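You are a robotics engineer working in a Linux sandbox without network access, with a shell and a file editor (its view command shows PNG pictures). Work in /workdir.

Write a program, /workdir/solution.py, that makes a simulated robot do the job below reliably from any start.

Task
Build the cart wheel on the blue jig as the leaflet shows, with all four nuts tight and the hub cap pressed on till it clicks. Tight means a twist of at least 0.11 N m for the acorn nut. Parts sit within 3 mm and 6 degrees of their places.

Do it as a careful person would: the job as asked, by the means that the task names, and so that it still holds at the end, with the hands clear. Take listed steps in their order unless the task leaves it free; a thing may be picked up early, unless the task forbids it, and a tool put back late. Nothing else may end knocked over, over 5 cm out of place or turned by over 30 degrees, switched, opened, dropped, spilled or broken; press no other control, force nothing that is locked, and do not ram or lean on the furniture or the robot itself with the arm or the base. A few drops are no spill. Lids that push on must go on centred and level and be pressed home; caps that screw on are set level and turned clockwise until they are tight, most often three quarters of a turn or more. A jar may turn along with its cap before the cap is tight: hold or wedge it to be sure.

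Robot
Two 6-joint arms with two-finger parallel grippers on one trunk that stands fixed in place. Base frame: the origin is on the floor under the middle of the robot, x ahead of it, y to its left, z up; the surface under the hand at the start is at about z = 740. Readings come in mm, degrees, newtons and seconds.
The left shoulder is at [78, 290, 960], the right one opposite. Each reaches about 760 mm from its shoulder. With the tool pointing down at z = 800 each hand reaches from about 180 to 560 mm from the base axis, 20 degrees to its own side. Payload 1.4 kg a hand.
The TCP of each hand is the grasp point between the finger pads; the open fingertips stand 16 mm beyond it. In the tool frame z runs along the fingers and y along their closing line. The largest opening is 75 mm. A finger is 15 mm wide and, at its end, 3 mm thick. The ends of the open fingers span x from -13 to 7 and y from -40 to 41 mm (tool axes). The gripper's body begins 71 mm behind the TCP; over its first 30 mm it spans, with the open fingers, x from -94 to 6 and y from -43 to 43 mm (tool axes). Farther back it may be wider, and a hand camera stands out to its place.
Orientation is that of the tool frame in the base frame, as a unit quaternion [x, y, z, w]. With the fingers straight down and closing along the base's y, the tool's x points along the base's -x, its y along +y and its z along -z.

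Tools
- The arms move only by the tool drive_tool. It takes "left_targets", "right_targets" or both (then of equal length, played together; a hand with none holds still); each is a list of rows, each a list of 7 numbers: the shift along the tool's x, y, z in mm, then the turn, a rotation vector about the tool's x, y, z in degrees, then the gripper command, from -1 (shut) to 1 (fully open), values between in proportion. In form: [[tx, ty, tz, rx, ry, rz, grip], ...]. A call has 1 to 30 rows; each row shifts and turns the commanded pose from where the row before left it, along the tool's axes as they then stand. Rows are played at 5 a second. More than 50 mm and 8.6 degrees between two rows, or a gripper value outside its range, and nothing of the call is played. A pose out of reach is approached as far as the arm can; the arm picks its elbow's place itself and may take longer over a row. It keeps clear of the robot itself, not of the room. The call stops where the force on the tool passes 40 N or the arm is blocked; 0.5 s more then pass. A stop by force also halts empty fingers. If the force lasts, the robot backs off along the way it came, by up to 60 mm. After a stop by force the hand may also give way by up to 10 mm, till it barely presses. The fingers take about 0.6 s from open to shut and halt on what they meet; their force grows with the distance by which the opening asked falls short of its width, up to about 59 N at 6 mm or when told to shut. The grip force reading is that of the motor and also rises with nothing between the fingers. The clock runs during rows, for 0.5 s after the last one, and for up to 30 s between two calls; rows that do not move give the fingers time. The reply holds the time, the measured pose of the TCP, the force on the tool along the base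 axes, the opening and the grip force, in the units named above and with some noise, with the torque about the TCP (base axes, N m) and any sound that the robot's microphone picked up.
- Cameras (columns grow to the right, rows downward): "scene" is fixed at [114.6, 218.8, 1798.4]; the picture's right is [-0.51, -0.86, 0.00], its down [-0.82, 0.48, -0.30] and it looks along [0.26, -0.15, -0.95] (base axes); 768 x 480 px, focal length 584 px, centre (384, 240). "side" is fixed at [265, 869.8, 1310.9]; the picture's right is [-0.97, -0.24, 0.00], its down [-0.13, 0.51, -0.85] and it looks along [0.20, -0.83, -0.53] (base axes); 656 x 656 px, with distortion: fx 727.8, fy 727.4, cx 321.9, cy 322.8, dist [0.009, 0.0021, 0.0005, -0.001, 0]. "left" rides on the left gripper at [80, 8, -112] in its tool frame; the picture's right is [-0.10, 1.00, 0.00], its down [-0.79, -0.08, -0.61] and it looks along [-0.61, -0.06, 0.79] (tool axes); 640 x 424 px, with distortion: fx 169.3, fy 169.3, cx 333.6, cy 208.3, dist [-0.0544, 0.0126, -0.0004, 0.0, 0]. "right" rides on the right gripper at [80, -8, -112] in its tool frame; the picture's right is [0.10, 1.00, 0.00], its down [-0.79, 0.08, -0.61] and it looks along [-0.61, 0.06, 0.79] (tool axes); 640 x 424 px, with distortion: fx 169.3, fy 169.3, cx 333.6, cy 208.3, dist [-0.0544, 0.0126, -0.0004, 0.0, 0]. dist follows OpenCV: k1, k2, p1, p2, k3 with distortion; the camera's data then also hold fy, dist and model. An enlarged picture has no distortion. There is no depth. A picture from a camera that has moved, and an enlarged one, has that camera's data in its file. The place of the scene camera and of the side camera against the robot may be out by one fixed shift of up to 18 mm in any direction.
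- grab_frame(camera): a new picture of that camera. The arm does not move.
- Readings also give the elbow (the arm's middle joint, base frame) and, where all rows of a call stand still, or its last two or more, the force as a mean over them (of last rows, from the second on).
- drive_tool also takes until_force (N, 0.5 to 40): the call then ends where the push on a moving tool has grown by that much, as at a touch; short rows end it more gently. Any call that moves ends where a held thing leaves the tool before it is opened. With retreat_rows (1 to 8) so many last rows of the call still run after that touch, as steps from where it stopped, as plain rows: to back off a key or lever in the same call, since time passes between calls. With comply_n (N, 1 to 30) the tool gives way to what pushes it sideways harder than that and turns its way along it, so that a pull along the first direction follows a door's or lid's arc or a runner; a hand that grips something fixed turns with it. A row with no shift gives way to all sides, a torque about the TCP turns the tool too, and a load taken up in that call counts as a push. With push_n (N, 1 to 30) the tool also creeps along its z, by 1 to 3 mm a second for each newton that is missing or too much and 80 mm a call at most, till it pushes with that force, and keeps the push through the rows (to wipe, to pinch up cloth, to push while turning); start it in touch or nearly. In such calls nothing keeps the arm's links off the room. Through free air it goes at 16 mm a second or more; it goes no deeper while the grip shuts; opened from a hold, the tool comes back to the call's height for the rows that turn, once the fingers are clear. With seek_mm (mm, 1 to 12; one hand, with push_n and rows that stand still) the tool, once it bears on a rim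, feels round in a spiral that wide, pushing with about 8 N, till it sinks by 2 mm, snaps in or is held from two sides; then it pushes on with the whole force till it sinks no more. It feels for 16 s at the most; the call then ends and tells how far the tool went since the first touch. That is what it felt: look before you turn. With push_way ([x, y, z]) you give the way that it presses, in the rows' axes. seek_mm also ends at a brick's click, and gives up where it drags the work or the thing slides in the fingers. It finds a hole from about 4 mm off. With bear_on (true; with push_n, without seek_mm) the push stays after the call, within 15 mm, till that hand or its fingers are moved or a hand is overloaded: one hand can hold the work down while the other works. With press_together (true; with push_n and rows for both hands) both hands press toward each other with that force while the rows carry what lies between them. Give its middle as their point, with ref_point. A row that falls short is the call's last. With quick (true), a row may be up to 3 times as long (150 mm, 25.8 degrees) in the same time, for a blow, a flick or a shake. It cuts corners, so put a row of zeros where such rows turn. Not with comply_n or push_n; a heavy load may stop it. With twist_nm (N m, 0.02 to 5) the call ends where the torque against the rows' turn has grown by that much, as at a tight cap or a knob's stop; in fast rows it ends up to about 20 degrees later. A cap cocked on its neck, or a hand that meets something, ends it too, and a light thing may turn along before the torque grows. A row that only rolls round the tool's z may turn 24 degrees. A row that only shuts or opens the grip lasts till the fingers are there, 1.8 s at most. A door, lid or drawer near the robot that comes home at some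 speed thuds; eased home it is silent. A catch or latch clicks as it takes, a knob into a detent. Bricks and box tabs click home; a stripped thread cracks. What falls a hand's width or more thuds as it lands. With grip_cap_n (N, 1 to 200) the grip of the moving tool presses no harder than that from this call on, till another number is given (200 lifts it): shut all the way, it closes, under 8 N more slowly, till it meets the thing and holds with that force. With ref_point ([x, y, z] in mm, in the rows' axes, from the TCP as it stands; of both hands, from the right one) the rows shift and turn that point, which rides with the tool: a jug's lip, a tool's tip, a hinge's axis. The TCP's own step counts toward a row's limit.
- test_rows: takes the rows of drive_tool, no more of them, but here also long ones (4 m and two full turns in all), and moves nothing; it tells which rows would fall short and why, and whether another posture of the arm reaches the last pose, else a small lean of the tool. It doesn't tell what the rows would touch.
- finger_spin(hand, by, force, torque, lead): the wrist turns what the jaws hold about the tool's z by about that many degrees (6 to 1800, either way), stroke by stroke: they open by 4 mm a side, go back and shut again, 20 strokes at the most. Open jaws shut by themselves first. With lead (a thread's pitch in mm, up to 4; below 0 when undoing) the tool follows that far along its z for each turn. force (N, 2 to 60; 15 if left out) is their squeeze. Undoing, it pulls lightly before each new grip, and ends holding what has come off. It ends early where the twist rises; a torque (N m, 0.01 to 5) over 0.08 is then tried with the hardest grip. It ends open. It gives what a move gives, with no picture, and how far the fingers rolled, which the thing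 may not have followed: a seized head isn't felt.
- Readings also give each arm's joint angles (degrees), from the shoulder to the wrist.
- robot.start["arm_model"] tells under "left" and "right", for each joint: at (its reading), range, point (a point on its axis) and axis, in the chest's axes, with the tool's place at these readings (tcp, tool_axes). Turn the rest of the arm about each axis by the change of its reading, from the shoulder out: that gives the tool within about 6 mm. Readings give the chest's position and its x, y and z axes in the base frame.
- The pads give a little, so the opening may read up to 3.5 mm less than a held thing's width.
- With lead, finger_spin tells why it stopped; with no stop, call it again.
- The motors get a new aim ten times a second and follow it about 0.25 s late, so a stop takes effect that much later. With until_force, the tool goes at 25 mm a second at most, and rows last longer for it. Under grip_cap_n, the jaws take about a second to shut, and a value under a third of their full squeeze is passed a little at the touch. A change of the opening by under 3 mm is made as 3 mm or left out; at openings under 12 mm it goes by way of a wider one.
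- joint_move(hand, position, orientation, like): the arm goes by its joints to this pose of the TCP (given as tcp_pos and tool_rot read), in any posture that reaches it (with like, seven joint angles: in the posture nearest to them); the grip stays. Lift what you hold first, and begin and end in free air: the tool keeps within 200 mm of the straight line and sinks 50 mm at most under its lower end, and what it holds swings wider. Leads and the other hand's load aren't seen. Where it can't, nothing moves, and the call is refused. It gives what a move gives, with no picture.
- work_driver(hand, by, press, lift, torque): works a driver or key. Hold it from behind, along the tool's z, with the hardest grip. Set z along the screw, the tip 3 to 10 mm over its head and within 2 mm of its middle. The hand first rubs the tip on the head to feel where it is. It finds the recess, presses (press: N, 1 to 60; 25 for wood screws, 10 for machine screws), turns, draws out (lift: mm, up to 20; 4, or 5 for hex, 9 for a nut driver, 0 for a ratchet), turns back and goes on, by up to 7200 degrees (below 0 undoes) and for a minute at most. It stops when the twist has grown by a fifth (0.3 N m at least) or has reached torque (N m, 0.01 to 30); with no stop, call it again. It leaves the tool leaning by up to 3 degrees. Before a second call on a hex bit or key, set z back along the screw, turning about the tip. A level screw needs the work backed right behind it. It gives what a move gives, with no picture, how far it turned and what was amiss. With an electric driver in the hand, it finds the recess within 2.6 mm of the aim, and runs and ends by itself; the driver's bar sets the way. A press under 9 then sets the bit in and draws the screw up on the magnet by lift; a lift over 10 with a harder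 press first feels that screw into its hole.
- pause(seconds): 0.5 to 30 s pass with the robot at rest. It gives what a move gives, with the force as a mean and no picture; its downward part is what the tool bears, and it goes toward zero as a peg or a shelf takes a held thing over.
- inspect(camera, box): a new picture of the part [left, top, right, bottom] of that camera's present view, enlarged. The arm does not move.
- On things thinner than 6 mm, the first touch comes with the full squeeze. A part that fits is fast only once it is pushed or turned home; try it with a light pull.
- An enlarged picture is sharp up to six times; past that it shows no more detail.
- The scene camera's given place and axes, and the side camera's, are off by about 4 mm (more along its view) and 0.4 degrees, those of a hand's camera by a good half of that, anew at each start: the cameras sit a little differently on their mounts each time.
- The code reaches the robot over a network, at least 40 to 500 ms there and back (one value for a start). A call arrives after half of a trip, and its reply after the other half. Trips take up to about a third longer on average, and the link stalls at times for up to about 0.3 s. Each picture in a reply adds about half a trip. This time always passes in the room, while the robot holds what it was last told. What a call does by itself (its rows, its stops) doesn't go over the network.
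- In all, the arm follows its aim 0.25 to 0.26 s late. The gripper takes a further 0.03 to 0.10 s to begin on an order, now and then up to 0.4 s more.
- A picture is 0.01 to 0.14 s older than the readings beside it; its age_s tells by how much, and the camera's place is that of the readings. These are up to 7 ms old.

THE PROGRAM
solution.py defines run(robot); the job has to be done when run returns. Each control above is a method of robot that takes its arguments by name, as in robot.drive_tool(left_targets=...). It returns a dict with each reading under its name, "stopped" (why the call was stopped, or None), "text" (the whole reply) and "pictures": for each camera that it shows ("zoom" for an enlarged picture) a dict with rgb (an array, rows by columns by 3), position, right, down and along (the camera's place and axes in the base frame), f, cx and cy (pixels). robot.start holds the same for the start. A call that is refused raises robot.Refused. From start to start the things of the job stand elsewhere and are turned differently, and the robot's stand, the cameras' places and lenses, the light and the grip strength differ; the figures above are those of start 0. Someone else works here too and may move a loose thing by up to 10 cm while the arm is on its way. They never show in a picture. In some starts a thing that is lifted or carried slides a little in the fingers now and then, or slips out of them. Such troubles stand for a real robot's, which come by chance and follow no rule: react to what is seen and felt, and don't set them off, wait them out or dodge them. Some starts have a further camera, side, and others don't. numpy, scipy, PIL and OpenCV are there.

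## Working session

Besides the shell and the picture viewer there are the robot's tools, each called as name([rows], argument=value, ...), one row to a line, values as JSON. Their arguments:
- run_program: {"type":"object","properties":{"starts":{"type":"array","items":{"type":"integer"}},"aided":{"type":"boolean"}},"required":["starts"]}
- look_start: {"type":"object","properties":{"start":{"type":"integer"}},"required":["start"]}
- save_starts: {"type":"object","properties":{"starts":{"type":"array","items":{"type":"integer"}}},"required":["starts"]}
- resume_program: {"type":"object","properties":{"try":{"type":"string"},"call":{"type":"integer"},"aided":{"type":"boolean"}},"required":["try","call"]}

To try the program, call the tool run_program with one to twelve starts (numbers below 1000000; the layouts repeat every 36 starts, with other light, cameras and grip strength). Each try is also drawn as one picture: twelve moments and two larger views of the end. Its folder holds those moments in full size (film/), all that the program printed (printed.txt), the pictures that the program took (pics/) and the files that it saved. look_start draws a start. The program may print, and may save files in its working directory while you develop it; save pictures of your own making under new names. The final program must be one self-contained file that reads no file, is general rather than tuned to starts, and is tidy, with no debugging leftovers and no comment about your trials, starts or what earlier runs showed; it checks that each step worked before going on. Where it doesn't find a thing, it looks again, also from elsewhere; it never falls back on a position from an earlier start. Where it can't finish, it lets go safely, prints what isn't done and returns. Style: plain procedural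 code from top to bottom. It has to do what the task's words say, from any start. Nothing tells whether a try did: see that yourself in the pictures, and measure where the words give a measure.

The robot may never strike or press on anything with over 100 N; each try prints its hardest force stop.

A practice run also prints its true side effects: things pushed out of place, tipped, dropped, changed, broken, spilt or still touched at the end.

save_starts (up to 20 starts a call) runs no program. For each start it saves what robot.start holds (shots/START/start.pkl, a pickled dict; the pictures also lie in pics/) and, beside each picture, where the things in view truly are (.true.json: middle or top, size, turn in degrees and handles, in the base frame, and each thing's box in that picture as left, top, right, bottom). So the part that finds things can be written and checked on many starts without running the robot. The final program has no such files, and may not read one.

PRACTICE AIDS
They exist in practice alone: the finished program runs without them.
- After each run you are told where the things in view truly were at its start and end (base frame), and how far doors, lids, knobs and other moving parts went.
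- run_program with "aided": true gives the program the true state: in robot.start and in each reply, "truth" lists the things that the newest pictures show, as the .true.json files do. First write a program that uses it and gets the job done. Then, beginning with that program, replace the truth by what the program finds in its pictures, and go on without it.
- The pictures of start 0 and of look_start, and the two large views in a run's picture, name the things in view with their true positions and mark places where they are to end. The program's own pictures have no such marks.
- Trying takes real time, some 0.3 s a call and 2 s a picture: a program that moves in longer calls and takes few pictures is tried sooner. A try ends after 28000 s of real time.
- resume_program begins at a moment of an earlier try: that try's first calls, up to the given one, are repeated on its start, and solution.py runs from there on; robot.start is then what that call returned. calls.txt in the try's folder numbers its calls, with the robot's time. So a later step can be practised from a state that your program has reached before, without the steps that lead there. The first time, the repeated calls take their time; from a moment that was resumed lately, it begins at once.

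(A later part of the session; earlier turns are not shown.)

run_program(starts=[0,2,4,10,11,14,16,18,3,6,7,8])

```text
start 0: the program ran to its end; ended at 626 s after 507 calls; force stops 0; side effects: none; picture: runs/046_start0/film.png
truly, at the start (base frame, mm): 
truly, at the end (base frame, mm): 
TROUBLE 6 Trouble('the red rim half does not get onto its seat')

start 2: the program ran to its end; ended at 2576 s after 1445 calls; force stops 0; side effects: none; picture: runs/046_start2/film.png
truly, at the start (base frame, mm): 
truly, at the end (base frame, mm): red rim half middle [510.0, 25.0, 778.0], turned -90.0 degrees; white rim half middle [511.0, 25.0, 793.0], turned -89.0 degrees; ribbed cart tire middle [510.0, 26.0, 776.0], turned -91.0 degrees; flanged bearing middle [510.0, 25.0, 760.0], turned 171.0 degrees; flanged bearing middle [510.0, 25.0, 801.0], turned -57.0 degrees; brass spacer middle [510.0, 25.0, 780.0], turned -133.0 degrees; orange dust seal middle [510.0, 26.0, 812.0], turned -56.0 degrees; rim bolt middle [538.0, 53.0, 788.0], turned -97.0 degrees; yellow zinc washer middle [538.0, 53.0, 789.0], turned -44.0 degrees; rim bolt middle [482.0, -3.0, 788.0], turned -98.0 degrees; yellow zinc washer middle [481.0, -4.0, 789.0], turned -63.0 degrees; rim bolt middle [482.0, 53.0, 788.0], turned -98.0 degrees; yellow zinc washer middle [481.0, 54.0, 789.0], turned -55.0 degrees; rim bolt middle [538.0, -3.0, 788.0], turned -97.0 degrees; yellow zinc washer middle [538.0, -4.0, 789.0], turned -72.0 degrees; acorn nut middle [538.0, -3.0, 802.0], turned 147.0 degrees

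start 4: the program ran to its end; ended at 2295 s after 1497 calls; force stops 1, the hardest at 40 N; side effects: none; picture: runs/046_start4/film.png
truly, at the start (base frame, mm): red rim half middle [383.0, -230.0, 766.0], turned -94.0 degrees; white rim half middle [573.0, -222.0, 748.0], turned -99.0 degrees; ribbed cart tire middle [418.0, 259.0, 761.0], turned -92.0 degrees; flanged bearing middle [351.0, 417.0, 746.0], turned -76.0 degrees; flanged bearing middle [567.0, 429.0, 746.0], turned -24.0 degrees; brass spacer middle [489.0, 406.0, 754.0], turned -116.0 degrees; orange dust seal middle [414.0, -413.0, 744.0], turned -79.0 degrees; rim bolt middle [461.0, 122.0, 751.0], turned -112.0 degrees; yellow zinc washer middle [592.0, 236.0, 758.0], turned -73.0 degrees; rim bolt middle [317.0, 71.0, 751.0], turned -93.0 degrees; yellow zinc washer middle [605.0, 195.0, 758.0], turned -73.0 degrees; rim bolt middle [395.0, -74.0, 751.0], turned -93.0 degrees; yellow zinc washer middle [617.0, 155.0, 758.0], turned -73.0 degrees; rim bolt middle [384.0, -127.0, 751.0], turned -63.0 degrees; yellow zinc washer middle [630.0, 115.0, 758.0], turned -73.0 degrees; acorn nut middle [446.0, -344.0, 751.0], turned -15.0 degrees
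truly, at the end (base frame, mm): red rim half middle [510.0, 25.0, 778.0], turned -89.0 degrees; white rim half middle [510.0, 24.0, 793.0], turned -90.0 degrees; ribbed cart tire middle [510.0, 25.0, 776.0], turned -107.0 degrees; flanged bearing middle [510.0, 25.0, 760.0], turned -150.0 degrees; flanged bearing middle [510.0, 25.0, 801.0], turned -68.0 degrees; brass spacer middle [510.0, 25.0, 780.0], turned -170.0 degrees; orange dust seal middle [510.0, 26.0, 811.0], turned -26.0 degrees; rim bolt middle [482.0, 53.0, 788.0], turned -98.0 degrees; yellow zinc washer middle [538.0, -4.0, 789.0], turned -42.0 degrees; rim bolt middle [538.0, -3.0, 788.0], turned -97.0 degrees; yellow zinc washer middle [538.0, 53.0, 789.0], turned -57.0 degrees; rim bolt middle [482.0, -3.0, 788.0], turned -98.0 degrees; yellow zinc washer middle [482.0, -3.0, 789.0], turned -47.0 degrees; rim bolt middle [538.0, 53.0, 788.0], turned -34.0 degrees; yellow zinc washer middle [482.0, 53.0, 789.0], turned -55.0 degrees; acorn nut middle [538.0, -3.0, 802.0], turned 83.0 degrees

start 10: the program ran to its end; ended at 2609 s after 1431 calls; force stops 0; side effects: none; picture: runs/046_start10/film.png
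truly, at the start (base frame, mm): red rim half middle [402.0, -172.0, 766.0], turned -86.0 degrees; white rim half middle [600.0, -162.0, 748.0], turned -55.0 degrees; ribbed cart tire middle [448.0, 277.0, 761.0], turned -95.0 degrees; flanged bearing middle [378.0, 459.0, 746.0], turned -62.0 degrees; flanged bearing middle [444.0, 441.0, 746.0], turned -6.0 degrees; brass spacer middle [542.0, 475.0, 754.0], turned -63.0 degrees; orange dust seal middle [355.0, -376.0, 744.0], turned -70.0 degrees; rim bolt middle [394.0, 76.0, 751.0], turned -72.0 degrees; yellow zinc washer middle [641.0, 250.0, 758.0], turned -74.0 degrees; rim bolt middle [472.0, 132.0, 751.0], turned -86.0 degrees; yellow zinc washer middle [653.0, 210.0, 758.0], turned -74.0 degrees; rim bolt middle [358.0, 17.0, 751.0], turned -91.0 degrees; yellow zinc washer middle [665.0, 169.0, 758.0], turned -74.0 degrees; rim bolt middle [402.0, 19.0, 751.0], turned -94.0 degrees; yellow zinc washer middle [676.0, 129.0, 758.0], turned -74.0 degrees; acorn nut middle [434.0, -337.0, 751.0], turned -34.0 degrees
truly, at the end (base frame, mm): red rim half middle [510.0, 25.0, 778.0], turned -89.0 degrees; white rim half middle [510.0, 25.0, 793.0], turned -90.0 degrees; ribbed cart tire middle [510.0, 25.0, 776.0], turned -116.0 degrees; flanged bearing middle [510.0, 25.0, 760.0], turned -137.0 degrees; flanged bearing middle [510.0, 25.0, 801.0], turned -56.0 degrees; brass spacer middle [510.0, 25.0, 780.0], turned -107.0 degrees; orange dust seal middle [510.0, 25.0, 811.0], turned -19.0 degrees; rim bolt middle [539.0, 53.0, 788.0], turned -91.0 degrees; yellow zinc washer middle [538.0, -4.0, 789.0], turned -28.0 degrees; rim bolt middle [482.0, 53.0, 788.0], turned -98.0 degrees; yellow zinc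 washer middle [539.0, 53.0, 789.0], turned -41.0 degrees; rim bolt middle [538.0, -3.0, 788.0], turned -97.0 degrees; yellow zinc washer middle [482.0, -4.0, 789.0], turned -113.0 degrees; rim bolt middle [482.0, -3.0, 788.0], turned -98.0 degrees; yellow zinc washer middle [481.0, 54.0, 789.0], turned -57.0 degrees; acorn nut middle [539.0, 53.0, 802.0], turned 49.0 degrees

start 11: the program ran to its end; ended at 2455 s after 1386 calls; force stops 0; side effects: none; picture: runs/046_start11/film.png
truly, at the start (base frame, mm): red rim half middle [421.0, -223.0, 766.0], turned -83.0 degrees; white rim half middle [587.0, -217.0, 748.0], turned -88.0 degrees; ribbed cart tire middle [434.0, 262.0, 761.0], turned -98.0 degrees; flanged bearing middle [349.0, 421.0, 746.0], turned -87.0 degrees; flanged bearing middle [506.0, 444.0, 746.0], turned 19.0 degrees; brass spacer middle [617.0, 381.0, 754.0], turned -121.0 degrees; orange dust seal middle [405.0, -354.0, 744.0], turned -106.0 degrees; rim bolt middle [318.0, -24.0, 751.0], turned -95.0 degrees; yellow zinc washer middle [627.0, 215.0, 758.0], turned -94.0 degrees; rim bolt middle [414.0, 20.0, 751.0], turned -57.0 degrees; yellow zinc washer middle [624.0, 173.0, 758.0], turned -94.0 degrees; rim bolt middle [397.0, -106.0, 751.0], turned -51.0 degrees; yellow zinc washer middle [621.0, 131.0, 758.0], turned -94.0 degrees; rim bolt middle [371.0, -20.0, 751.0], turned -81.0 degrees; yellow zinc washer middle [618.0, 89.0, 758.0], turned -94.0 degrees; acorn nut middle [456.0, -345.0, 751.0], turned -21.0 degrees
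truly, at the end (base frame, mm): red rim half middle [510.0, 25.0, 778.0], turned -91.0 degrees; white rim half middle [511.0, 25.0, 793.0], turned -90.0 degrees; ribbed cart tire middle [511.0, 25.0, 776.0], turned -102.0 degrees; flanged bearing middle [510.0, 25.0, 760.0], turned -158.0 degrees; flanged bearing middle [510.0, 25.0, 801.0], turned -37.0 degrees; brass spacer middle [510.0, 25.0, 780.0], turned -163.0 degrees; orange dust seal middle [510.0, 25.0, 812.0], turned -61.0 degrees; rim bolt middle [538.0, -3.0, 788.0], turned -97.0 degrees; yellow zinc washer middle [482.0, 53.0, 789.0], turned -60.0 degrees; rim bolt middle [482.0, 53.0, 788.0], turned -92.0 degrees; yellow zinc washer middle [482.0, -3.0, 789.0], turned -117.0 degrees; rim bolt middle [482.0, -3.0, 788.0], turned -38.0 degrees; yellow zinc washer middle [538.0, 53.0, 789.0], turned -29.0 degrees; rim bolt middle [538.0, 53.0, 788.0], turned -97.0 degrees; yellow zinc washer middle [539.0, -4.0, 789.0], turned -67.0 degrees; acorn nut middle [482.0, -3.0, 802.0], turned 88.0 degrees

start 14: the program ran to its end; ended at 2436 s after 1559 calls; force stops 0; side effects: none; picture: runs/046_start14/film.png
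truly, at the start (base frame, mm): 
truly, at the end (base frame, mm): red rim half middle [510.0, 75.0, 778.0], turned -91.0 degrees; white rim half middle [511.0, 75.0, 793.0], turned -91.0 degrees; ribbed cart tire middle [511.0, 76.0, 776.0], turned -110.0 degrees; flanged bearing middle [510.0, 75.0, 760.0], turned -160.0 degrees; flanged bearing middle [510.0, 75.0, 801.0], turned -68.0 degrees; brass spacer middle [510.0, 75.0, 780.0], turned -147.0 degrees; orange dust seal middle [510.0, 75.0, 811.0], turned -36.0 degrees; rim bolt middle [482.0, 47.0, 788.0], turned -98.0 degrees; yellow zinc washer middle [482.0, 47.0, 789.0], turned -141.0 degrees; rim bolt middle [482.0, 103.0, 788.0], turned -98.0 degrees; yellow zinc washer middle [482.0, 103.0, 789.0], turned 172.0 degrees; rim bolt middle [538.0, 103.0, 788.0], turned -89.0 degrees; yellow zinc washer middle [538.0, 102.0, 789.0], turned -156.0 degrees; rim bolt middle [538.0, 46.0, 788.0], turned -89.0 degrees; yellow zinc washer middle [537.0, 46.0, 789.0], turned 168.0 degrees; acorn nut middle [538.0, 46.0, 802.0], turned 141.0 degrees

start 16: the program ran to its end; ended at 1009 s after 873 calls; force stops 0; side effects: none; picture: runs/046_start16/film.png
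truly, at the start (base frame, mm): red rim half middle [408.0, -216.0, 766.0], turned -108.0 degrees; white rim half middle [620.0, -119.0, 748.0], turned -106.0 degrees; ribbed cart tire middle [449.0, 262.0, 761.0], turned -94.0 degrees; flanged bearing middle [332.0, 450.0, 746.0], turned -99.0 degrees; flanged bearing middle [438.0, 472.0, 746.0], turned -13.0 degrees; brass spacer middle [494.0, 415.0, 754.0], turned -50.0 degrees; orange dust seal middle [347.0, -388.0, 744.0], turned -75.0 degrees; rim bolt middle [393.0, 16.0, 751.0], turned -54.0 degrees; yellow zinc washer middle [702.0, 174.0, 758.0], turned -98.0 degrees; rim bolt middle [414.0, -19.0, 751.0], turned -68.0 degrees; yellow zinc washer middle [695.0, 132.0, 758.0], turned -98.0 degrees; rim bolt middle [404.0, 79.0, 751.0], turned -79.0 degrees; yellow zinc washer middle [689.0, 91.0, 758.0], turned -98.0 degrees; rim bolt middle [380.0, -74.0, 751.0], turned -94.0 degrees; yellow zinc washer middle [683.0, 49.0, 758.0], turned -98.0 degrees; acorn nut middle [550.0, -276.0, 751.0], turned -37.0 degrees
truly, at the end (base frame, mm): red rim half middle [510.0, 25.0, 778.0], turned -90.0 degrees; white rim half middle [509.0, 24.0, 793.0], turned -91.0 degrees; ribbed cart tire middle [509.0, 25.0, 776.0], turned -114.0 degrees; flanged bearing middle [510.0, 25.0, 760.0], turned -179.0 degrees; flanged bearing middle [510.0, 25.0, 801.0], turned -75.0 degrees; brass spacer middle [510.0, 25.0, 780.0], turned -99.0 degrees; orange dust seal middle [347.0, -388.0, 744.0], turned -75.0 degrees; rim bolt middle [538.0, 53.0, 788.0], turned -30.0 degrees; yellow zinc washer middle [481.0, -4.0, 789.0], turned -142.0 degrees; rim bolt middle [481.0, 53.0, 788.0], turned -90.0 degrees; yellow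 zinc washer middle [538.0, 52.0, 789.0], turned -98.0 degrees; rim bolt middle [481.0, -3.0, 788.0], turned -90.0 degrees; yellow zinc washer middle [538.0, -4.0, 789.0], turned -81.0 degrees; rim bolt middle [538.0, -4.0, 788.0], turned -90.0 degrees; yellow zinc washer middle [729.0, 55.0, 741.0], turned -69.0 degrees; acorn nut middle [550.0, -276.0, 751.0], turned -37.0 degrees
the washer does not go into its place
TROUBLE 13 Trouble('the washer does not get onto its seat')

start 18: the program ran to its end; ended at 2211 s after 1388 calls; force stops 0; side effects: none; picture: runs/046_start18/film.png
truly, at the start (base frame, mm): red rim half middle [387.0, -181.0, 766.0], turned -85.0 degrees; white rim half middle [560.0, -208.0, 748.0], turned -92.0 degrees; ribbed cart tire middle [439.0, 262.0, 761.0], turned -80.0 degrees; flanged bearing middle [382.0, 445.0, 746.0], turned -64.0 degrees; flanged bearing middle [469.0, 426.0, 746.0], turned 23.0 degrees; brass spacer middle [559.0, 432.0, 754.0], turned -91.0 degrees; orange dust seal middle [382.0, -387.0, 744.0], turned -111.0 degrees; rim bolt middle [395.0, 41.0, 751.0], turned -115.0 degrees; yellow zinc washer middle [604.0, 291.0, 758.0], turned -77.0 degrees; rim bolt middle [325.0, 30.0, 751.0], turned -70.0 degrees; yellow zinc washer middle [614.0, 250.0, 758.0], turned -77.0 degrees; rim bolt middle [328.0, -41.0, 751.0], turned -71.0 degrees; yellow zinc washer middle [623.0, 209.0, 758.0], turned -77.0 degrees; rim bolt middle [357.0, -79.0, 751.0], turned -74.0 degrees; yellow zinc washer middle [633.0, 168.0, 758.0], turned -77.0 degrees; acorn nut middle [525.0, -364.0, 751.0], turned 6.0 degrees
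truly, at the end (base frame, mm): red rim half middle [510.0, 25.0, 778.0], turned -90.0 degrees; white rim half middle [511.0, 25.0, 793.0], turned -89.0 degrees; ribbed cart tire middle [511.0, 26.0, 776.0], turned -88.0 degrees; flanged bearing middle [510.0, 25.0, 760.0], turned -129.0 degrees; flanged bearing middle [510.0, 25.0, 801.0], turned -28.0 degrees; brass spacer middle [510.0, 25.0, 780.0], turned -143.0 degrees; orange dust seal middle [510.0, 26.0, 811.0], turned -59.0 degrees; rim bolt middle [482.0, 53.0, 788.0], turned -158.0 degrees; yellow zinc washer middle [538.0, -4.0, 789.0], turned -19.0 degrees; rim bolt middle [538.0, -3.0, 788.0], turned -97.0 degrees; yellow zinc washer middle [538.0, 53.0, 789.0], turned -28.0 degrees; rim bolt middle [538.0, 53.0, 788.0], turned -95.0 degrees; yellow zinc washer middle [481.0, -4.0, 789.0], turned -1.0 degrees; rim bolt middle [482.0, -3.0, 788.0], turned -98.0 degrees; yellow zinc washer middle [481.0, 54.0, 789.0], turned -48.0 degrees; acorn nut middle [482.0, 53.0, 802.0], turned 113.0 degrees

start 3: the program ran to its end; ended at 2878 s after 1616 calls; force stops 0; side effects: none; picture: runs/046_start3/film.png
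truly, at the start (base frame, mm): red rim half middle [383.0, -173.0, 766.0], turned -85.0 degrees; white rim half middle [598.0, -157.0, 748.0], turned -76.0 degrees; ribbed cart tire middle [417.0, 300.0, 761.0], turned -87.0 degrees; flanged bearing middle [337.0, 469.0, 746.0], turned -110.0 degrees; flanged bearing middle [482.0, 442.0, 746.0], turned 9.0 degrees; brass spacer middle [591.0, 460.0, 754.0], turned -108.0 degrees; orange dust seal middle [371.0, -324.0, 744.0], turned -114.0 degrees; rim bolt middle [322.0, 89.0, 751.0], turned -116.0 degrees; yellow zinc washer middle [668.0, 258.0, 758.0], turned -96.0 degrees; rim bolt middle [417.0, 106.0, 751.0], turned -110.0 degrees; yellow zinc washer middle [663.0, 216.0, 758.0], turned -96.0 degrees; rim bolt middle [401.0, 33.0, 751.0], turned -60.0 degrees; yellow zinc washer middle [658.0, 174.0, 758.0], turned -96.0 degrees; rim bolt middle [350.0, -7.0, 751.0], turned -71.0 degrees; yellow zinc washer middle [654.0, 133.0, 758.0], turned -96.0 degrees; acorn nut middle [530.0, -269.0, 751.0], turned 32.0 degrees
truly, at the end (base frame, mm): red rim half middle [510.0, 75.0, 778.0], turned -90.0 degrees; white rim half middle [510.0, 76.0, 793.0], turned -89.0 degrees; ribbed cart tire middle [510.0, 76.0, 776.0], turned -111.0 degrees; flanged bearing middle [510.0, 75.0, 760.0], turned 170.0 degrees; flanged bearing middle [510.0, 75.0, 801.0], turned -35.0 degrees; brass spacer middle [510.0, 75.0, 780.0], turned -155.0 degrees; orange dust seal middle [510.0, 76.0, 811.0], turned -66.0 degrees; rim bolt middle [538.0, 47.0, 788.0], turned -97.0 degrees; yellow zinc washer middle [482.0, 103.0, 789.0], turned -54.0 degrees; rim bolt middle [482.0, 103.0, 788.0], turned -158.0 degrees; yellow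 zinc washer middle [481.0, 47.0, 789.0], turned -131.0 degrees; rim bolt middle [538.0, 103.0, 788.0], turned -37.0 degrees; yellow zinc washer middle [538.0, 103.0, 789.0], turned -33.0 degrees; rim bolt middle [482.0, 47.0, 788.0], turned -98.0 degrees; yellow zinc washer middle [537.0, 47.0, 789.0], turned -49.0 degrees; acorn nut middle [482.0, 103.0, 802.0], turned 106.0 degrees

start 6: the program ran to its end; ended at 2690 s after 1602 calls; force stops 0; side effects: none; picture: runs/046_start6/film.png
truly, at the start (base frame, mm): red rim half middle [407.0, -187.0, 766.0], turned -73.0 degrees; white rim half middle [648.0, -208.0, 748.0], turned -112.0 degrees; ribbed cart tire middle [431.0, 273.0, 761.0], turned -99.0 degrees; flanged bearing middle [377.0, 431.0, 746.0], turned -90.0 degrees; flanged bearing middle [438.0, 477.0, 746.0], turned 15.0 degrees; brass spacer middle [494.0, 466.0, 754.0], turned -65.0 degrees; orange dust seal middle [364.0, -321.0, 744.0], turned -61.0 degrees; rim bolt middle [393.0, 111.0, 751.0], turned -90.0 degrees; yellow zinc washer middle [638.0, 225.0, 758.0], turned -90.0 degrees; rim bolt middle [327.0, 34.0, 751.0], turned -66.0 degrees; yellow zinc washer middle [638.0, 183.0, 758.0], turned -90.0 degrees; rim bolt middle [391.0, -75.0, 751.0], turned -78.0 degrees; yellow zinc washer middle [638.0, 141.0, 758.0], turned -90.0 degrees; rim bolt middle [415.0, 69.0, 751.0], turned -83.0 degrees; yellow zinc washer middle [638.0, 99.0, 758.0], turned -90.0 degrees; acorn nut middle [428.0, -350.0, 751.0], turned 8.0 degrees
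truly, at the end (base frame, mm): red rim half middle [510.0, 25.0, 778.0], turned -90.0 degrees; white rim half middle [510.0, 25.0, 793.0], turned -89.0 degrees; ribbed cart tire middle [510.0, 25.0, 776.0], turned -111.0 degrees; flanged bearing middle [510.0, 25.0, 760.0], turned -152.0 degrees; flanged bearing middle [510.0, 25.0, 801.0], turned -45.0 degrees; brass spacer middle [510.0, 25.0, 780.0], turned -115.0 degrees; orange dust seal middle [511.0, 25.0, 811.0], turned -21.0 degrees; rim bolt middle [482.0, -3.0, 788.0], turned -98.0 degrees; yellow zinc washer middle [481.0, -3.0, 789.0], turned -124.0 degrees; rim bolt middle [538.0, -3.0, 788.0], turned -97.0 degrees; yellow zinc washer middle [538.0, 53.0, 789.0], turned -13.0 degrees; rim bolt middle [538.0, 53.0, 788.0], turned -94.0 degrees; yellow zinc washer middle [481.0, 53.0, 789.0], turned -54.0 degrees; rim bolt middle [482.0, 53.0, 788.0], turned -98.0 degrees; yellow zinc washer middle [538.0, -4.0, 789.0], turned -31.0 degrees; acorn nut middle [538.0, 53.0, 802.0], turned 128.0 degrees
the washer does not go into its place

start 7: the program ran to its end; ended at 2366 s after 1499 calls; force stops 0; side effects: none; picture: runs/046_start7/film.png
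truly, at the start (base frame, mm): red rim half middle [413.0, -191.0, 766.0], turned -97.0 degrees; white rim half middle [588.0, -178.0, 748.0], turned -98.0 degrees; ribbed cart tire middle [426.0, 261.0, 761.0], turned -80.0 degrees; flanged bearing middle [322.0, 460.0, 746.0], turned -90.0 degrees; flanged bearing middle [415.0, 448.0, 746.0], turned -26.0 degrees; brass spacer middle [633.0, 437.0, 754.0], turned -96.0 degrees; orange dust seal middle [369.0, -380.0, 744.0], turned -61.0 degrees; rim bolt middle [339.0, 105.0, 751.0], turned -103.0 degrees; yellow zinc washer middle [636.0, 335.0, 758.0], turned -86.0 degrees; rim bolt middle [421.0, 115.0, 751.0], turned -105.0 degrees; yellow zinc washer middle [639.0, 293.0, 758.0], turned -86.0 degrees; rim bolt middle [334.0, 71.0, 751.0], turned -127.0 degrees; yellow zinc washer middle [642.0, 251.0, 758.0], turned -86.0 degrees; rim bolt middle [337.0, -86.0, 751.0], turned -118.0 degrees; yellow zinc washer middle [645.0, 209.0, 758.0], turned -86.0 degrees; acorn nut middle [323.0, -333.0, 751.0], turned -20.0 degrees
truly, at the end (base frame, mm): red rim half middle [510.0, 25.0, 778.0], turned -90.0 degrees; white rim half middle [511.0, 25.0, 793.0], turned -89.0 degrees; ribbed cart tire middle [510.0, 26.0, 776.0], turned -107.0 degrees; flanged bearing middle [510.0, 25.0, 760.0], turned -172.0 degrees; flanged bearing middle [510.0, 25.0, 801.0], turned -83.0 degrees; brass spacer middle [510.0, 25.0, 780.0], turned -140.0 degrees; orange dust seal middle [509.0, 25.0, 811.0], turned -7.0 degrees; rim bolt middle [482.0, -3.0, 788.0], turned -97.0 degrees; yellow zinc washer middle [538.0, -4.0, 789.0], turned -167.0 degrees; rim bolt middle [482.0, 53.0, 788.0], turned -99.0 degrees; yellow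 zinc washer middle [539.0, 54.0, 789.0], turned -60.0 degrees; rim bolt middle [538.0, -3.0, 788.0], turned -156.0 degrees; yellow zinc washer middle [481.0, -4.0, 789.0], turned -84.0 degrees; rim bolt middle [538.0, 53.0, 788.0], turned -154.0 degrees; yellow zinc washer middle [481.0, 53.0, 789.0], turned -52.0 degrees; acorn nut middle [538.0, -3.0, 802.0], turned -1.0 degrees

start 8: the program ran to its end; ended at 2312 s after 1474 calls; force stops 0; side effects: none; picture: runs/046_start8/film.png
truly, at the start (base frame, mm): 
truly, at the end (base frame, mm): red rim half middle [510.0, 25.0, 778.0], turned -90.0 degrees; white rim half middle [510.0, 24.0, 793.0], turned -89.0 degrees; ribbed cart tire middle [510.0, 25.0, 776.0], turned -73.0 degrees; flanged bearing middle [510.0, 25.0, 760.0], turned -142.0 degrees; flanged bearing middle [510.0, 25.0, 801.0], turned -45.0 degrees; brass spacer middle [510.0, 25.0, 780.0], turned -124.0 degrees; orange dust seal middle [510.0, 25.0, 812.0], turned -11.0 degrees; rim bolt middle [482.0, 53.0, 788.0], turned -38.0 degrees; yellow zinc washer middle [481.0, 53.0, 789.0], turned 161.0 degrees; rim bolt middle [538.0, -3.0, 788.0], turned -97.0 degrees; yellow zinc washer middle [481.0, -3.0, 789.0], turned 111.0 degrees; rim bolt middle [482.0, -3.0, 788.0], turned -38.0 degrees; yellow zinc washer middle [538.0, 53.0, 789.0], turned -126.0 degrees; rim bolt middle [538.0, 53.0, 788.0], turned -94.0 degrees; yellow zinc washer middle [538.0, -4.0, 789.0], turned -51.0 degrees; acorn nut middle [538.0, 53.0, 802.0], turned 127.0 degrees
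the tyre hangs askew in the fingers
```

```bash
cd /workdir; W=190 ./lg 046_start0 | awk '/STEP 6 /,0' | grep -v "grasp red" | head -90 | cut -c1-170
```

```text
[349|432s] STEP 6 ('red rim half', (0, 0))
[351|436s] find_again red rim half 0.95 234 [1.15 1.42 -3.07 -0.35 0.18 0.02]
[353|439s] find_again red rim half 0.98 230 [0.3 0.52 0.66 -0.25 0.02 -0.07]
[358|444s] find_again red rim half 0.94 218 [0.31 0.09 0.19 -0.24 -0.07 0.12]
[361|447s] at grasp [-0.6 1.08 -0.42]
[362|448s] closed 33.20 [-0.63 0.98 -0.34] [-2.7 -1.5 3.2]
[364|450s] in hand 33.20 0.95 212 [-0.1 -0.2 -0.18 -0.25 -0.03 -0.15] [0.7 -0.2 -5.]
[368|458s] sight 265 [('jig', 0.91, 164), ('red', 0.89, 356)] [-0.18 -0.09 -0.22 -0.26 0.16 -0.29] [0.38 -0.51 -0.02] [1.87 -0.38 2.38]
[371|461s] sight 267 [('jig', 0.92, 180), ('red', 0.93, 357)] [0.27 0.06 0.13 0.11 -0.33 0.16] [-0.24 -0.03 0.17] [0.57 -0.11 -0.09]
[372|462s] line 1 0.89 [0.35 0.33 -1.11 0.21 -0.13 0.18]
[374|462s] sight 269 [('jig', 0.91, 175), ('red', 0.92, 358)] [-0.07 -0.01 0.07 -0.02 -0.01 0.03] [-0.14 0.07 0.02] [-0.78 -0.03 -0.6]
[374|462s] line 0 1.82 [0.43 0.14 -0.18 0.22 -0.07 0.16]
[377|465s] sight 271 [('jig', 0.92, 177), ('red', 0.91, 356)] [-0.02 -0.01 0.05 0.04 -0.01 -0.] [-0.04 -0.05 -0.2] [-1.07 0.36 -0.93]
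[377|465s] enter [0.92 0.55 18.67 0.2 0.07 0.11] [-3.2 -2.4 -1.6]
[380|469s] sight 273 [('jig', 0.91, 199), ('red', 0.93, 327)] [0.34 0.04 0.16 0.13 -0.42 0.36] [-0.38 -0.13 -0.36] [-0.09 0.43 -0.3]
[380|469s] enter [-1.51 -1.13 10.02 -0.4 0.54 0.49] [0.2 -0.8 0.7]
[383|471s] sight 275 [('jig', 0.91, 200), ('red', 0.91, 328)] [0.04 0.02 -0.03 0.02 -0.02 0.27] [0.05 -0.07 -0.01] [-0.89 0.07 -1.67]
[383|471s] lead 1 [-1.43 -1.06 9.82 -0.25 0.39 0.68] [4. 3.2 6.7]
[386|474s] sight 277 [('jig', 0.93, 201), ('red', 0.94, 327)] [0.49 -0.01 0.07 0.01 -0.65 -0.82] [-0.13 0.09 0.03] [-0.88 0.31 -0.76]
[386|474s] lead 4 [0.84 -0.37 7.32 0.06 -0.96 -0.18] [-1.9 -0.1 5.7]
[389|477s] sight 279 [('jig', 0.84, 201), ('red', 0.81, 336)] [-0.15 -0.07 0.13 -0.1 0.13 0.02] [1.01 0.02 -2.01] [0.62 0.1 0.44]
[389|477s] lead 7 [0.55 -0.45 7.4 -0.26 -0.83 0.] [-5.9 -3.7 7.]
[392|479s] sight 281 [('jig', 0.93, 198), ('red', 0.93, 333)] [0.2 0.02 -0.12 0.08 -0.15 -0.49] [-1. 0.12 1.78] [-0.51 0.33 -0.77]
[392|479s] lead 10 [0.85 -0.4 7.12 -0.33 -1.06 -0.32] [-1. 0. 11.9]
[395|482s] sight 283 [('jig', 0.91, 198), ('red', 0.92, 331)] [0.04 0.02 0.01 -0.03 -0.06 0.64] [0.17 0.11 0.15] [-0.6 0.56 -0.88]
[395|482s] lead 13 [0.86 -0.49 6.83 -0.68 -1.16 0.52] [-4.7 -2.5 13.4]
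[398|485s] sight 285 [('jig', 0.93, 199), ('red', 0.93, 325)] [0.33 0.01 0. 0.02 -0.34 0.08] [-0.08 -0.02 -0.12] [-0.25 0.01 -0.77]
[398|485s] lead 16 [0.84 -0.49 6.3 -1.32 -1.6 1.2] [-2.2 0.9 17.1]
[401|487s] sight 287 [('jig', 0.9, 208), ('red', 0.94, 323)] [0.68 -0.04 0.09 -0.04 -0.9 -0.24] [-0.07 0.08 -0.3] [-1.11 0.12 -0.61]
[401|487s] lead 19 [0.89 -0.53 5.67 -1.78 -2.44 1.88] [-1.7 1.3 19.8]
[404|490s] sight 289 [('jig', 0.91, 212), ('red', 0.93, 327)] [0.96 -0.03 0.2 0.02 -1.35 -0.65] [-0.05 0.01 0.09] [-0.88 0.74 -0.7]
[404|490s] lead 22 [0.9 -0.55 5.07 -2.38 -3.26 2.13] [-3.5 -1. 22.2]
[407|493s] sight 291 [('jig', 0.9, 208), ('red', 0.92, 327)] [0.17 0.03 -0.08 -0.01 -0.16 -0.23] [0.1 -0.01 0.] [-1.69 0.56 -1.72]
[407|493s] lead 25 [0.89 -0.63 4.88 -2.93 -2.65 1.99] [0.1 2.8 24.9]
[410|495s] sight 294 [('jig', 0.88, 216), ('red', 0.87, 326)] [0.11 -0. 0.02 -0.02 -0.1 -0.65] [0.07 -0.25 -0.25] [-4.51 0.97 -4.53]
[410|495s] lead 28 [0.86 -0.74 4.46 -3.15 -2.32 1.25] [-4. -1.1 27.9]
[413|498s] sight 296 [('jig', 0.91, 206), ('red', 0.91, 327)] [-0.01 0.02 -0.01 0.05 0.01 0.32] [0.05 -0.01 0.05] [-0.75 -0.18 -1.5]
[413|498s] lead 28 [0.85 -0.69 4.73 -2.92 -2.6 1.74] [-0.9 2. 30.5]
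[416|501s] sight 298 [('jig', 0.92, 206), ('red', 0.93, 325)] [0.01 0.03 0. 0.04 -0.01 0.] [-0.06 0.18 0.06] [0.12 -0.33 -0.02]
[416|501s] lead 31 [0.91 -0.7 4.79 -2.89 -2.66 1.87] [1.1 2.8 33.2]
[420|506s] UNSURE [('left', 0.8347061276435852, 194), ('right', 0.26493367552757263, 188)]
[420|506s] sight 301 [('jig', 0.62, 277), ('red', 0.97, 154)] [-0.2 0.12 0.26 -0.31 0.38 0.09] [-0.62 0.28 0.52]
[420|506s] RESTS red rim half [0.7 -0.58 5.03 -3.21 -2.29 1.94] 0.97
[423|510s] sight 304 [('jig', 0.77, 239), ('red', 0.36, 338)] [0. 0. 0. 0. 0. -0.] [0.48 -0.29 -0.54] [11.38 -3.38 5.51]
[432|518s] sight 307 [('jig', 0.77, 237), ('red', 0.65, 320)] [7.91 0.71 2.96 0.27 -4.63 1.35] [-0.18 0.05 0.01] [0.06 0.52 1.3]
[435|521s] sight 310 [('jig', 0.82, 202), ('red', 0.62, 324)] [-0.03 -0.08 0.09 -0.07 0.04 0.04] [-0.07 0.02 0.12] [-0.16 -1.56 1.03]
[435|521s] lead 1 [0.56 0.87 10.97 1.17 -4.01 2.41] [-7.2 -4.5 2.9]
[438|524s] sight 313 [('jig', 0.79, 208), ('red', 0.74, 314)] [-0.03 -0.1 0.12 -0.11 -0.06 0.32] [0.04 0.04 0.1] [1.24 -1.99 2.23]
[438|524s] lead 4 [1.15 -0.56 7.98 0.38 -3.35 2.83] [-3.6 -0.1 7.7]
[441|527s] sight 316 [('jig', 0.75, 196), ('red', 0.7, 313)] [0.18 -0.07 0.28 0.06 -0.35 -0.51] [-0.29 0.21 0.02] [2. -0.9 1.9]
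[441|527s] lead 7 [3.68 0.81 5.27 -0.03 -3.42 2.51] [0.6 3.3 12.3]
[444|530s] sight 319 [('jig', 0.78, 214), ('red', 0.74, 317)] [1.49 0.11 0.11 0.22 -1.94 -1.06] [0.28 -0.16 -0.14] [-1.82 1.27 -3.03]
[444|530s] lead 10 [2.91 0.22 4.86 -0.41 -4.51 1.63] [-1. 2.5 12.4]
[447|533s] sight 321 [('jig', 0.91, 216), ('red', 0.94, 318)] [0.66 0.11 -0.19 -0.07 -0.74 -1.03] [0.05 0.06 -0.31] [-2.92 1.63 -1.6]
[447|533s] lead 13 [1.27 -0.47 5.62 -0.69 -4.95 0.77] [-2.4 0.6 16.8]
[450|536s] sight 324 [('jig', 0.81, 187), ('red', 0.69, 312)] [-0.19 -0. 0.22 0.06 0.14 0.14] [-0.26 0.04 0.02] [3.7 -3.85 0.36]
[450|536s] lead 16 [3.94 -0.3 5.75 -0.75 -4.88 0.99] [-4.9 -0.8 20.2]
[453|539s] UNSURE [('left', 0.825109601020813, 183), ('right', 0.3395477831363678, 120)]
[453|539s] sight 328 [('jig', 0.75, 235), ('red', 0.37, 122)] [0. -0. 0. -0. -0. -0.] [0.49 -0.02 0.06]
[453|539s] lead 19 [-8.43 -9.7 -1.54 1.25 -7.59 1.38] [4.1 3.7 21.2]
[457|544s] UNSURE [('left', 0.7019221186637878, 245), ('right', 0.30581870675086975, 237)]
[457|544s] sight 331 [('jig', 0.55, 331), ('red', 0.9, 147)] [10.05 8.89 5. -4.28 5.45 -0.46] [-0.24 0.16 0.39]
[457|544s] RESTS red rim half [0.56 -0.61 4.92 -3.1 -2.23 0.69] 0.90
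[460|547s] sight 333 [('jig', 0.92, 220), ('red', 0.93, 327)] [0.66 0.21 0.69 1.94 -2.4 0.32] [-0.03 -0.07 -0.13] [2.31 1.23 2.45]
[469|556s] sight 335 [('jig', 0.93, 225), ('red', 0.94, 318)] [3.72 0.61 -0.1 0.58 -3.7 0.71] [0.14 -0.12 0.25] [0.45 1.17 2.01]
[470|559s] lead 1 [-117.1 -81.86 2.25 10.68 -15.75 -0.5] [1.4 3. 14.8]
[473|562s] sight 338 [('jig', 0.9, 213), ('red', 0.82, 242)] [5. 0.72 1.52 0.21 -0.42 -3.75] [-0.02 0.64 -0.33] [-3.24 0.58 -0.53]
[473|562s] lead 1 [-96.82 -71.58 -3.08 2.2 -4.07 -4.31] [-6.4 -4. 2.7]
[478|569s] identify [398.27 -45.28 770.] [('red rim half', 0.61, 204)]
[480|575s] find_again failed 0.38
[483|579s] identify [396.93 -45.09 770.] [('red rim half', 0.61, 204)]
[485|585s] find_again failed 0.37
[488|589s] identify [397.63 -45. 770.] [('red rim half', 0.62, 207)]
[490|594s] find_again failed 0.37
[493|598s] identify [397.74 -43.53 770.] [('red rim half', 0.6, 206)]
[495|604s] find_again failed 0.37
[498|608s] identify [399. -44.12 770.] [('red rim half', 0.58, 206)]
[500|614s] find_again failed 0.40
[503|618s] identify [398.14 -43.84 770.] [('red rim half', 0.63, 207)]
[503|618s] TROUBLE the red rim half does not get onto its seat
[503|618s] CHECKPOINT trouble real 828 cpu 76
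TROUBLE 6 Trouble('the red rim half does not get onto its seat')
```

```bash
cd /workdir; ls; wc -l src/*.py dev/*.py; cat build.sh st lg; ls runs | tail -20
```

```text
__pycache__
build.sh
dev
lg
pics
runs
sheet.py
shots
solution.py
src
st
start0
v
    46 src/dbg.py
    94 src/p1_geom.py
   290 src/p2_arm.py
   257 src/p3_vision.py
   147 src/p4_shapes.py
   169 src/p5_setup.py
   230 src/p6_survey.py
   309 src/p7_pick.py
   559 src/p8_place.py
    49 dev/basic.py
    10 dev/close.py
    32 dev/dims.py
    35 dev/e10.py
     7 dev/e11.py
    24 dev/e12.py
    20 dev/e13.py
    23 dev/e14.py
    41 dev/e15.py
    23 dev/e16.py
     6 dev/e17.py
    45 dev/e18.py
    22 dev/e19.py
    15 dev/e2.py
    17 dev/e3.py
    31 dev/e4.py
    28 dev/e5.py
    24 dev/e6.py
    48 dev/e7.py
    11 dev/e8.py
    16 dev/e9.py
    22 dev/e_body.py
     7 dev/e_cap.py
     8 dev/fits.py
    54 dev/kin.py
    11 dev/lint.py
     8 dev/m1.py
    37 dev/m10.py
    30 dev/m2.py
    14 dev/m3.py
    17 dev/m4.py
    11 dev/m5.py
    49 dev/m6.py
    12 dev/m7.py
    12 dev/m8.py
     5 dev/m9.py
    41 dev/off.py
     8 dev/pics.py
    20 dev/plot.py
    20 dev/scans.py
    10 dev/show.py
    27 dev/stats.py
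    22 dev/steps.py
    87 dev/vis.py
  3160 total
#!/bin/bash
# build.sh [experiment.py]
cd /workdir; cat src/p[0-9]*.py src/dbg.py "$@" > solution.py; python -m py_compile solution.py
#!/bin/bash
# st UPTO [run/state] : builds the stepwise program; prints the call to resume from
cd /workdir; (echo "UPTO=$1; FROM='$2'"; cat dev/steps.py) > /tmp/e.py; ./build.sh /tmp/e.py
[ -n "$2" ] && python -c "import pickle;print('call',pickle.load(open('runs/$2.pkl','rb'))[2])"; true
#!/bin/bash
# lg [run] : log of the newest (or given) run, squeezed
r=${1:-$(ls -t /workdir/runs | head -1)}; cat /workdir/runs/$r/log.txt | sed 's/  */ /g; s/\[ /[/g; s/ \]/]/g; s/np.float64//g; s/np.int64//g' | cut -c1-${W:-260}; tail -n 6 /workdir/runs/$r/printed.txt
044_start4
044_start9
045_start0
045_start11
045_start14
045_start16
045_start18
045_start4
046_start0
046_start10
046_start11
046_start14
046_start16
046_start18
046_start2
046_start3
046_start4
046_start6
046_start7
046_start8
```

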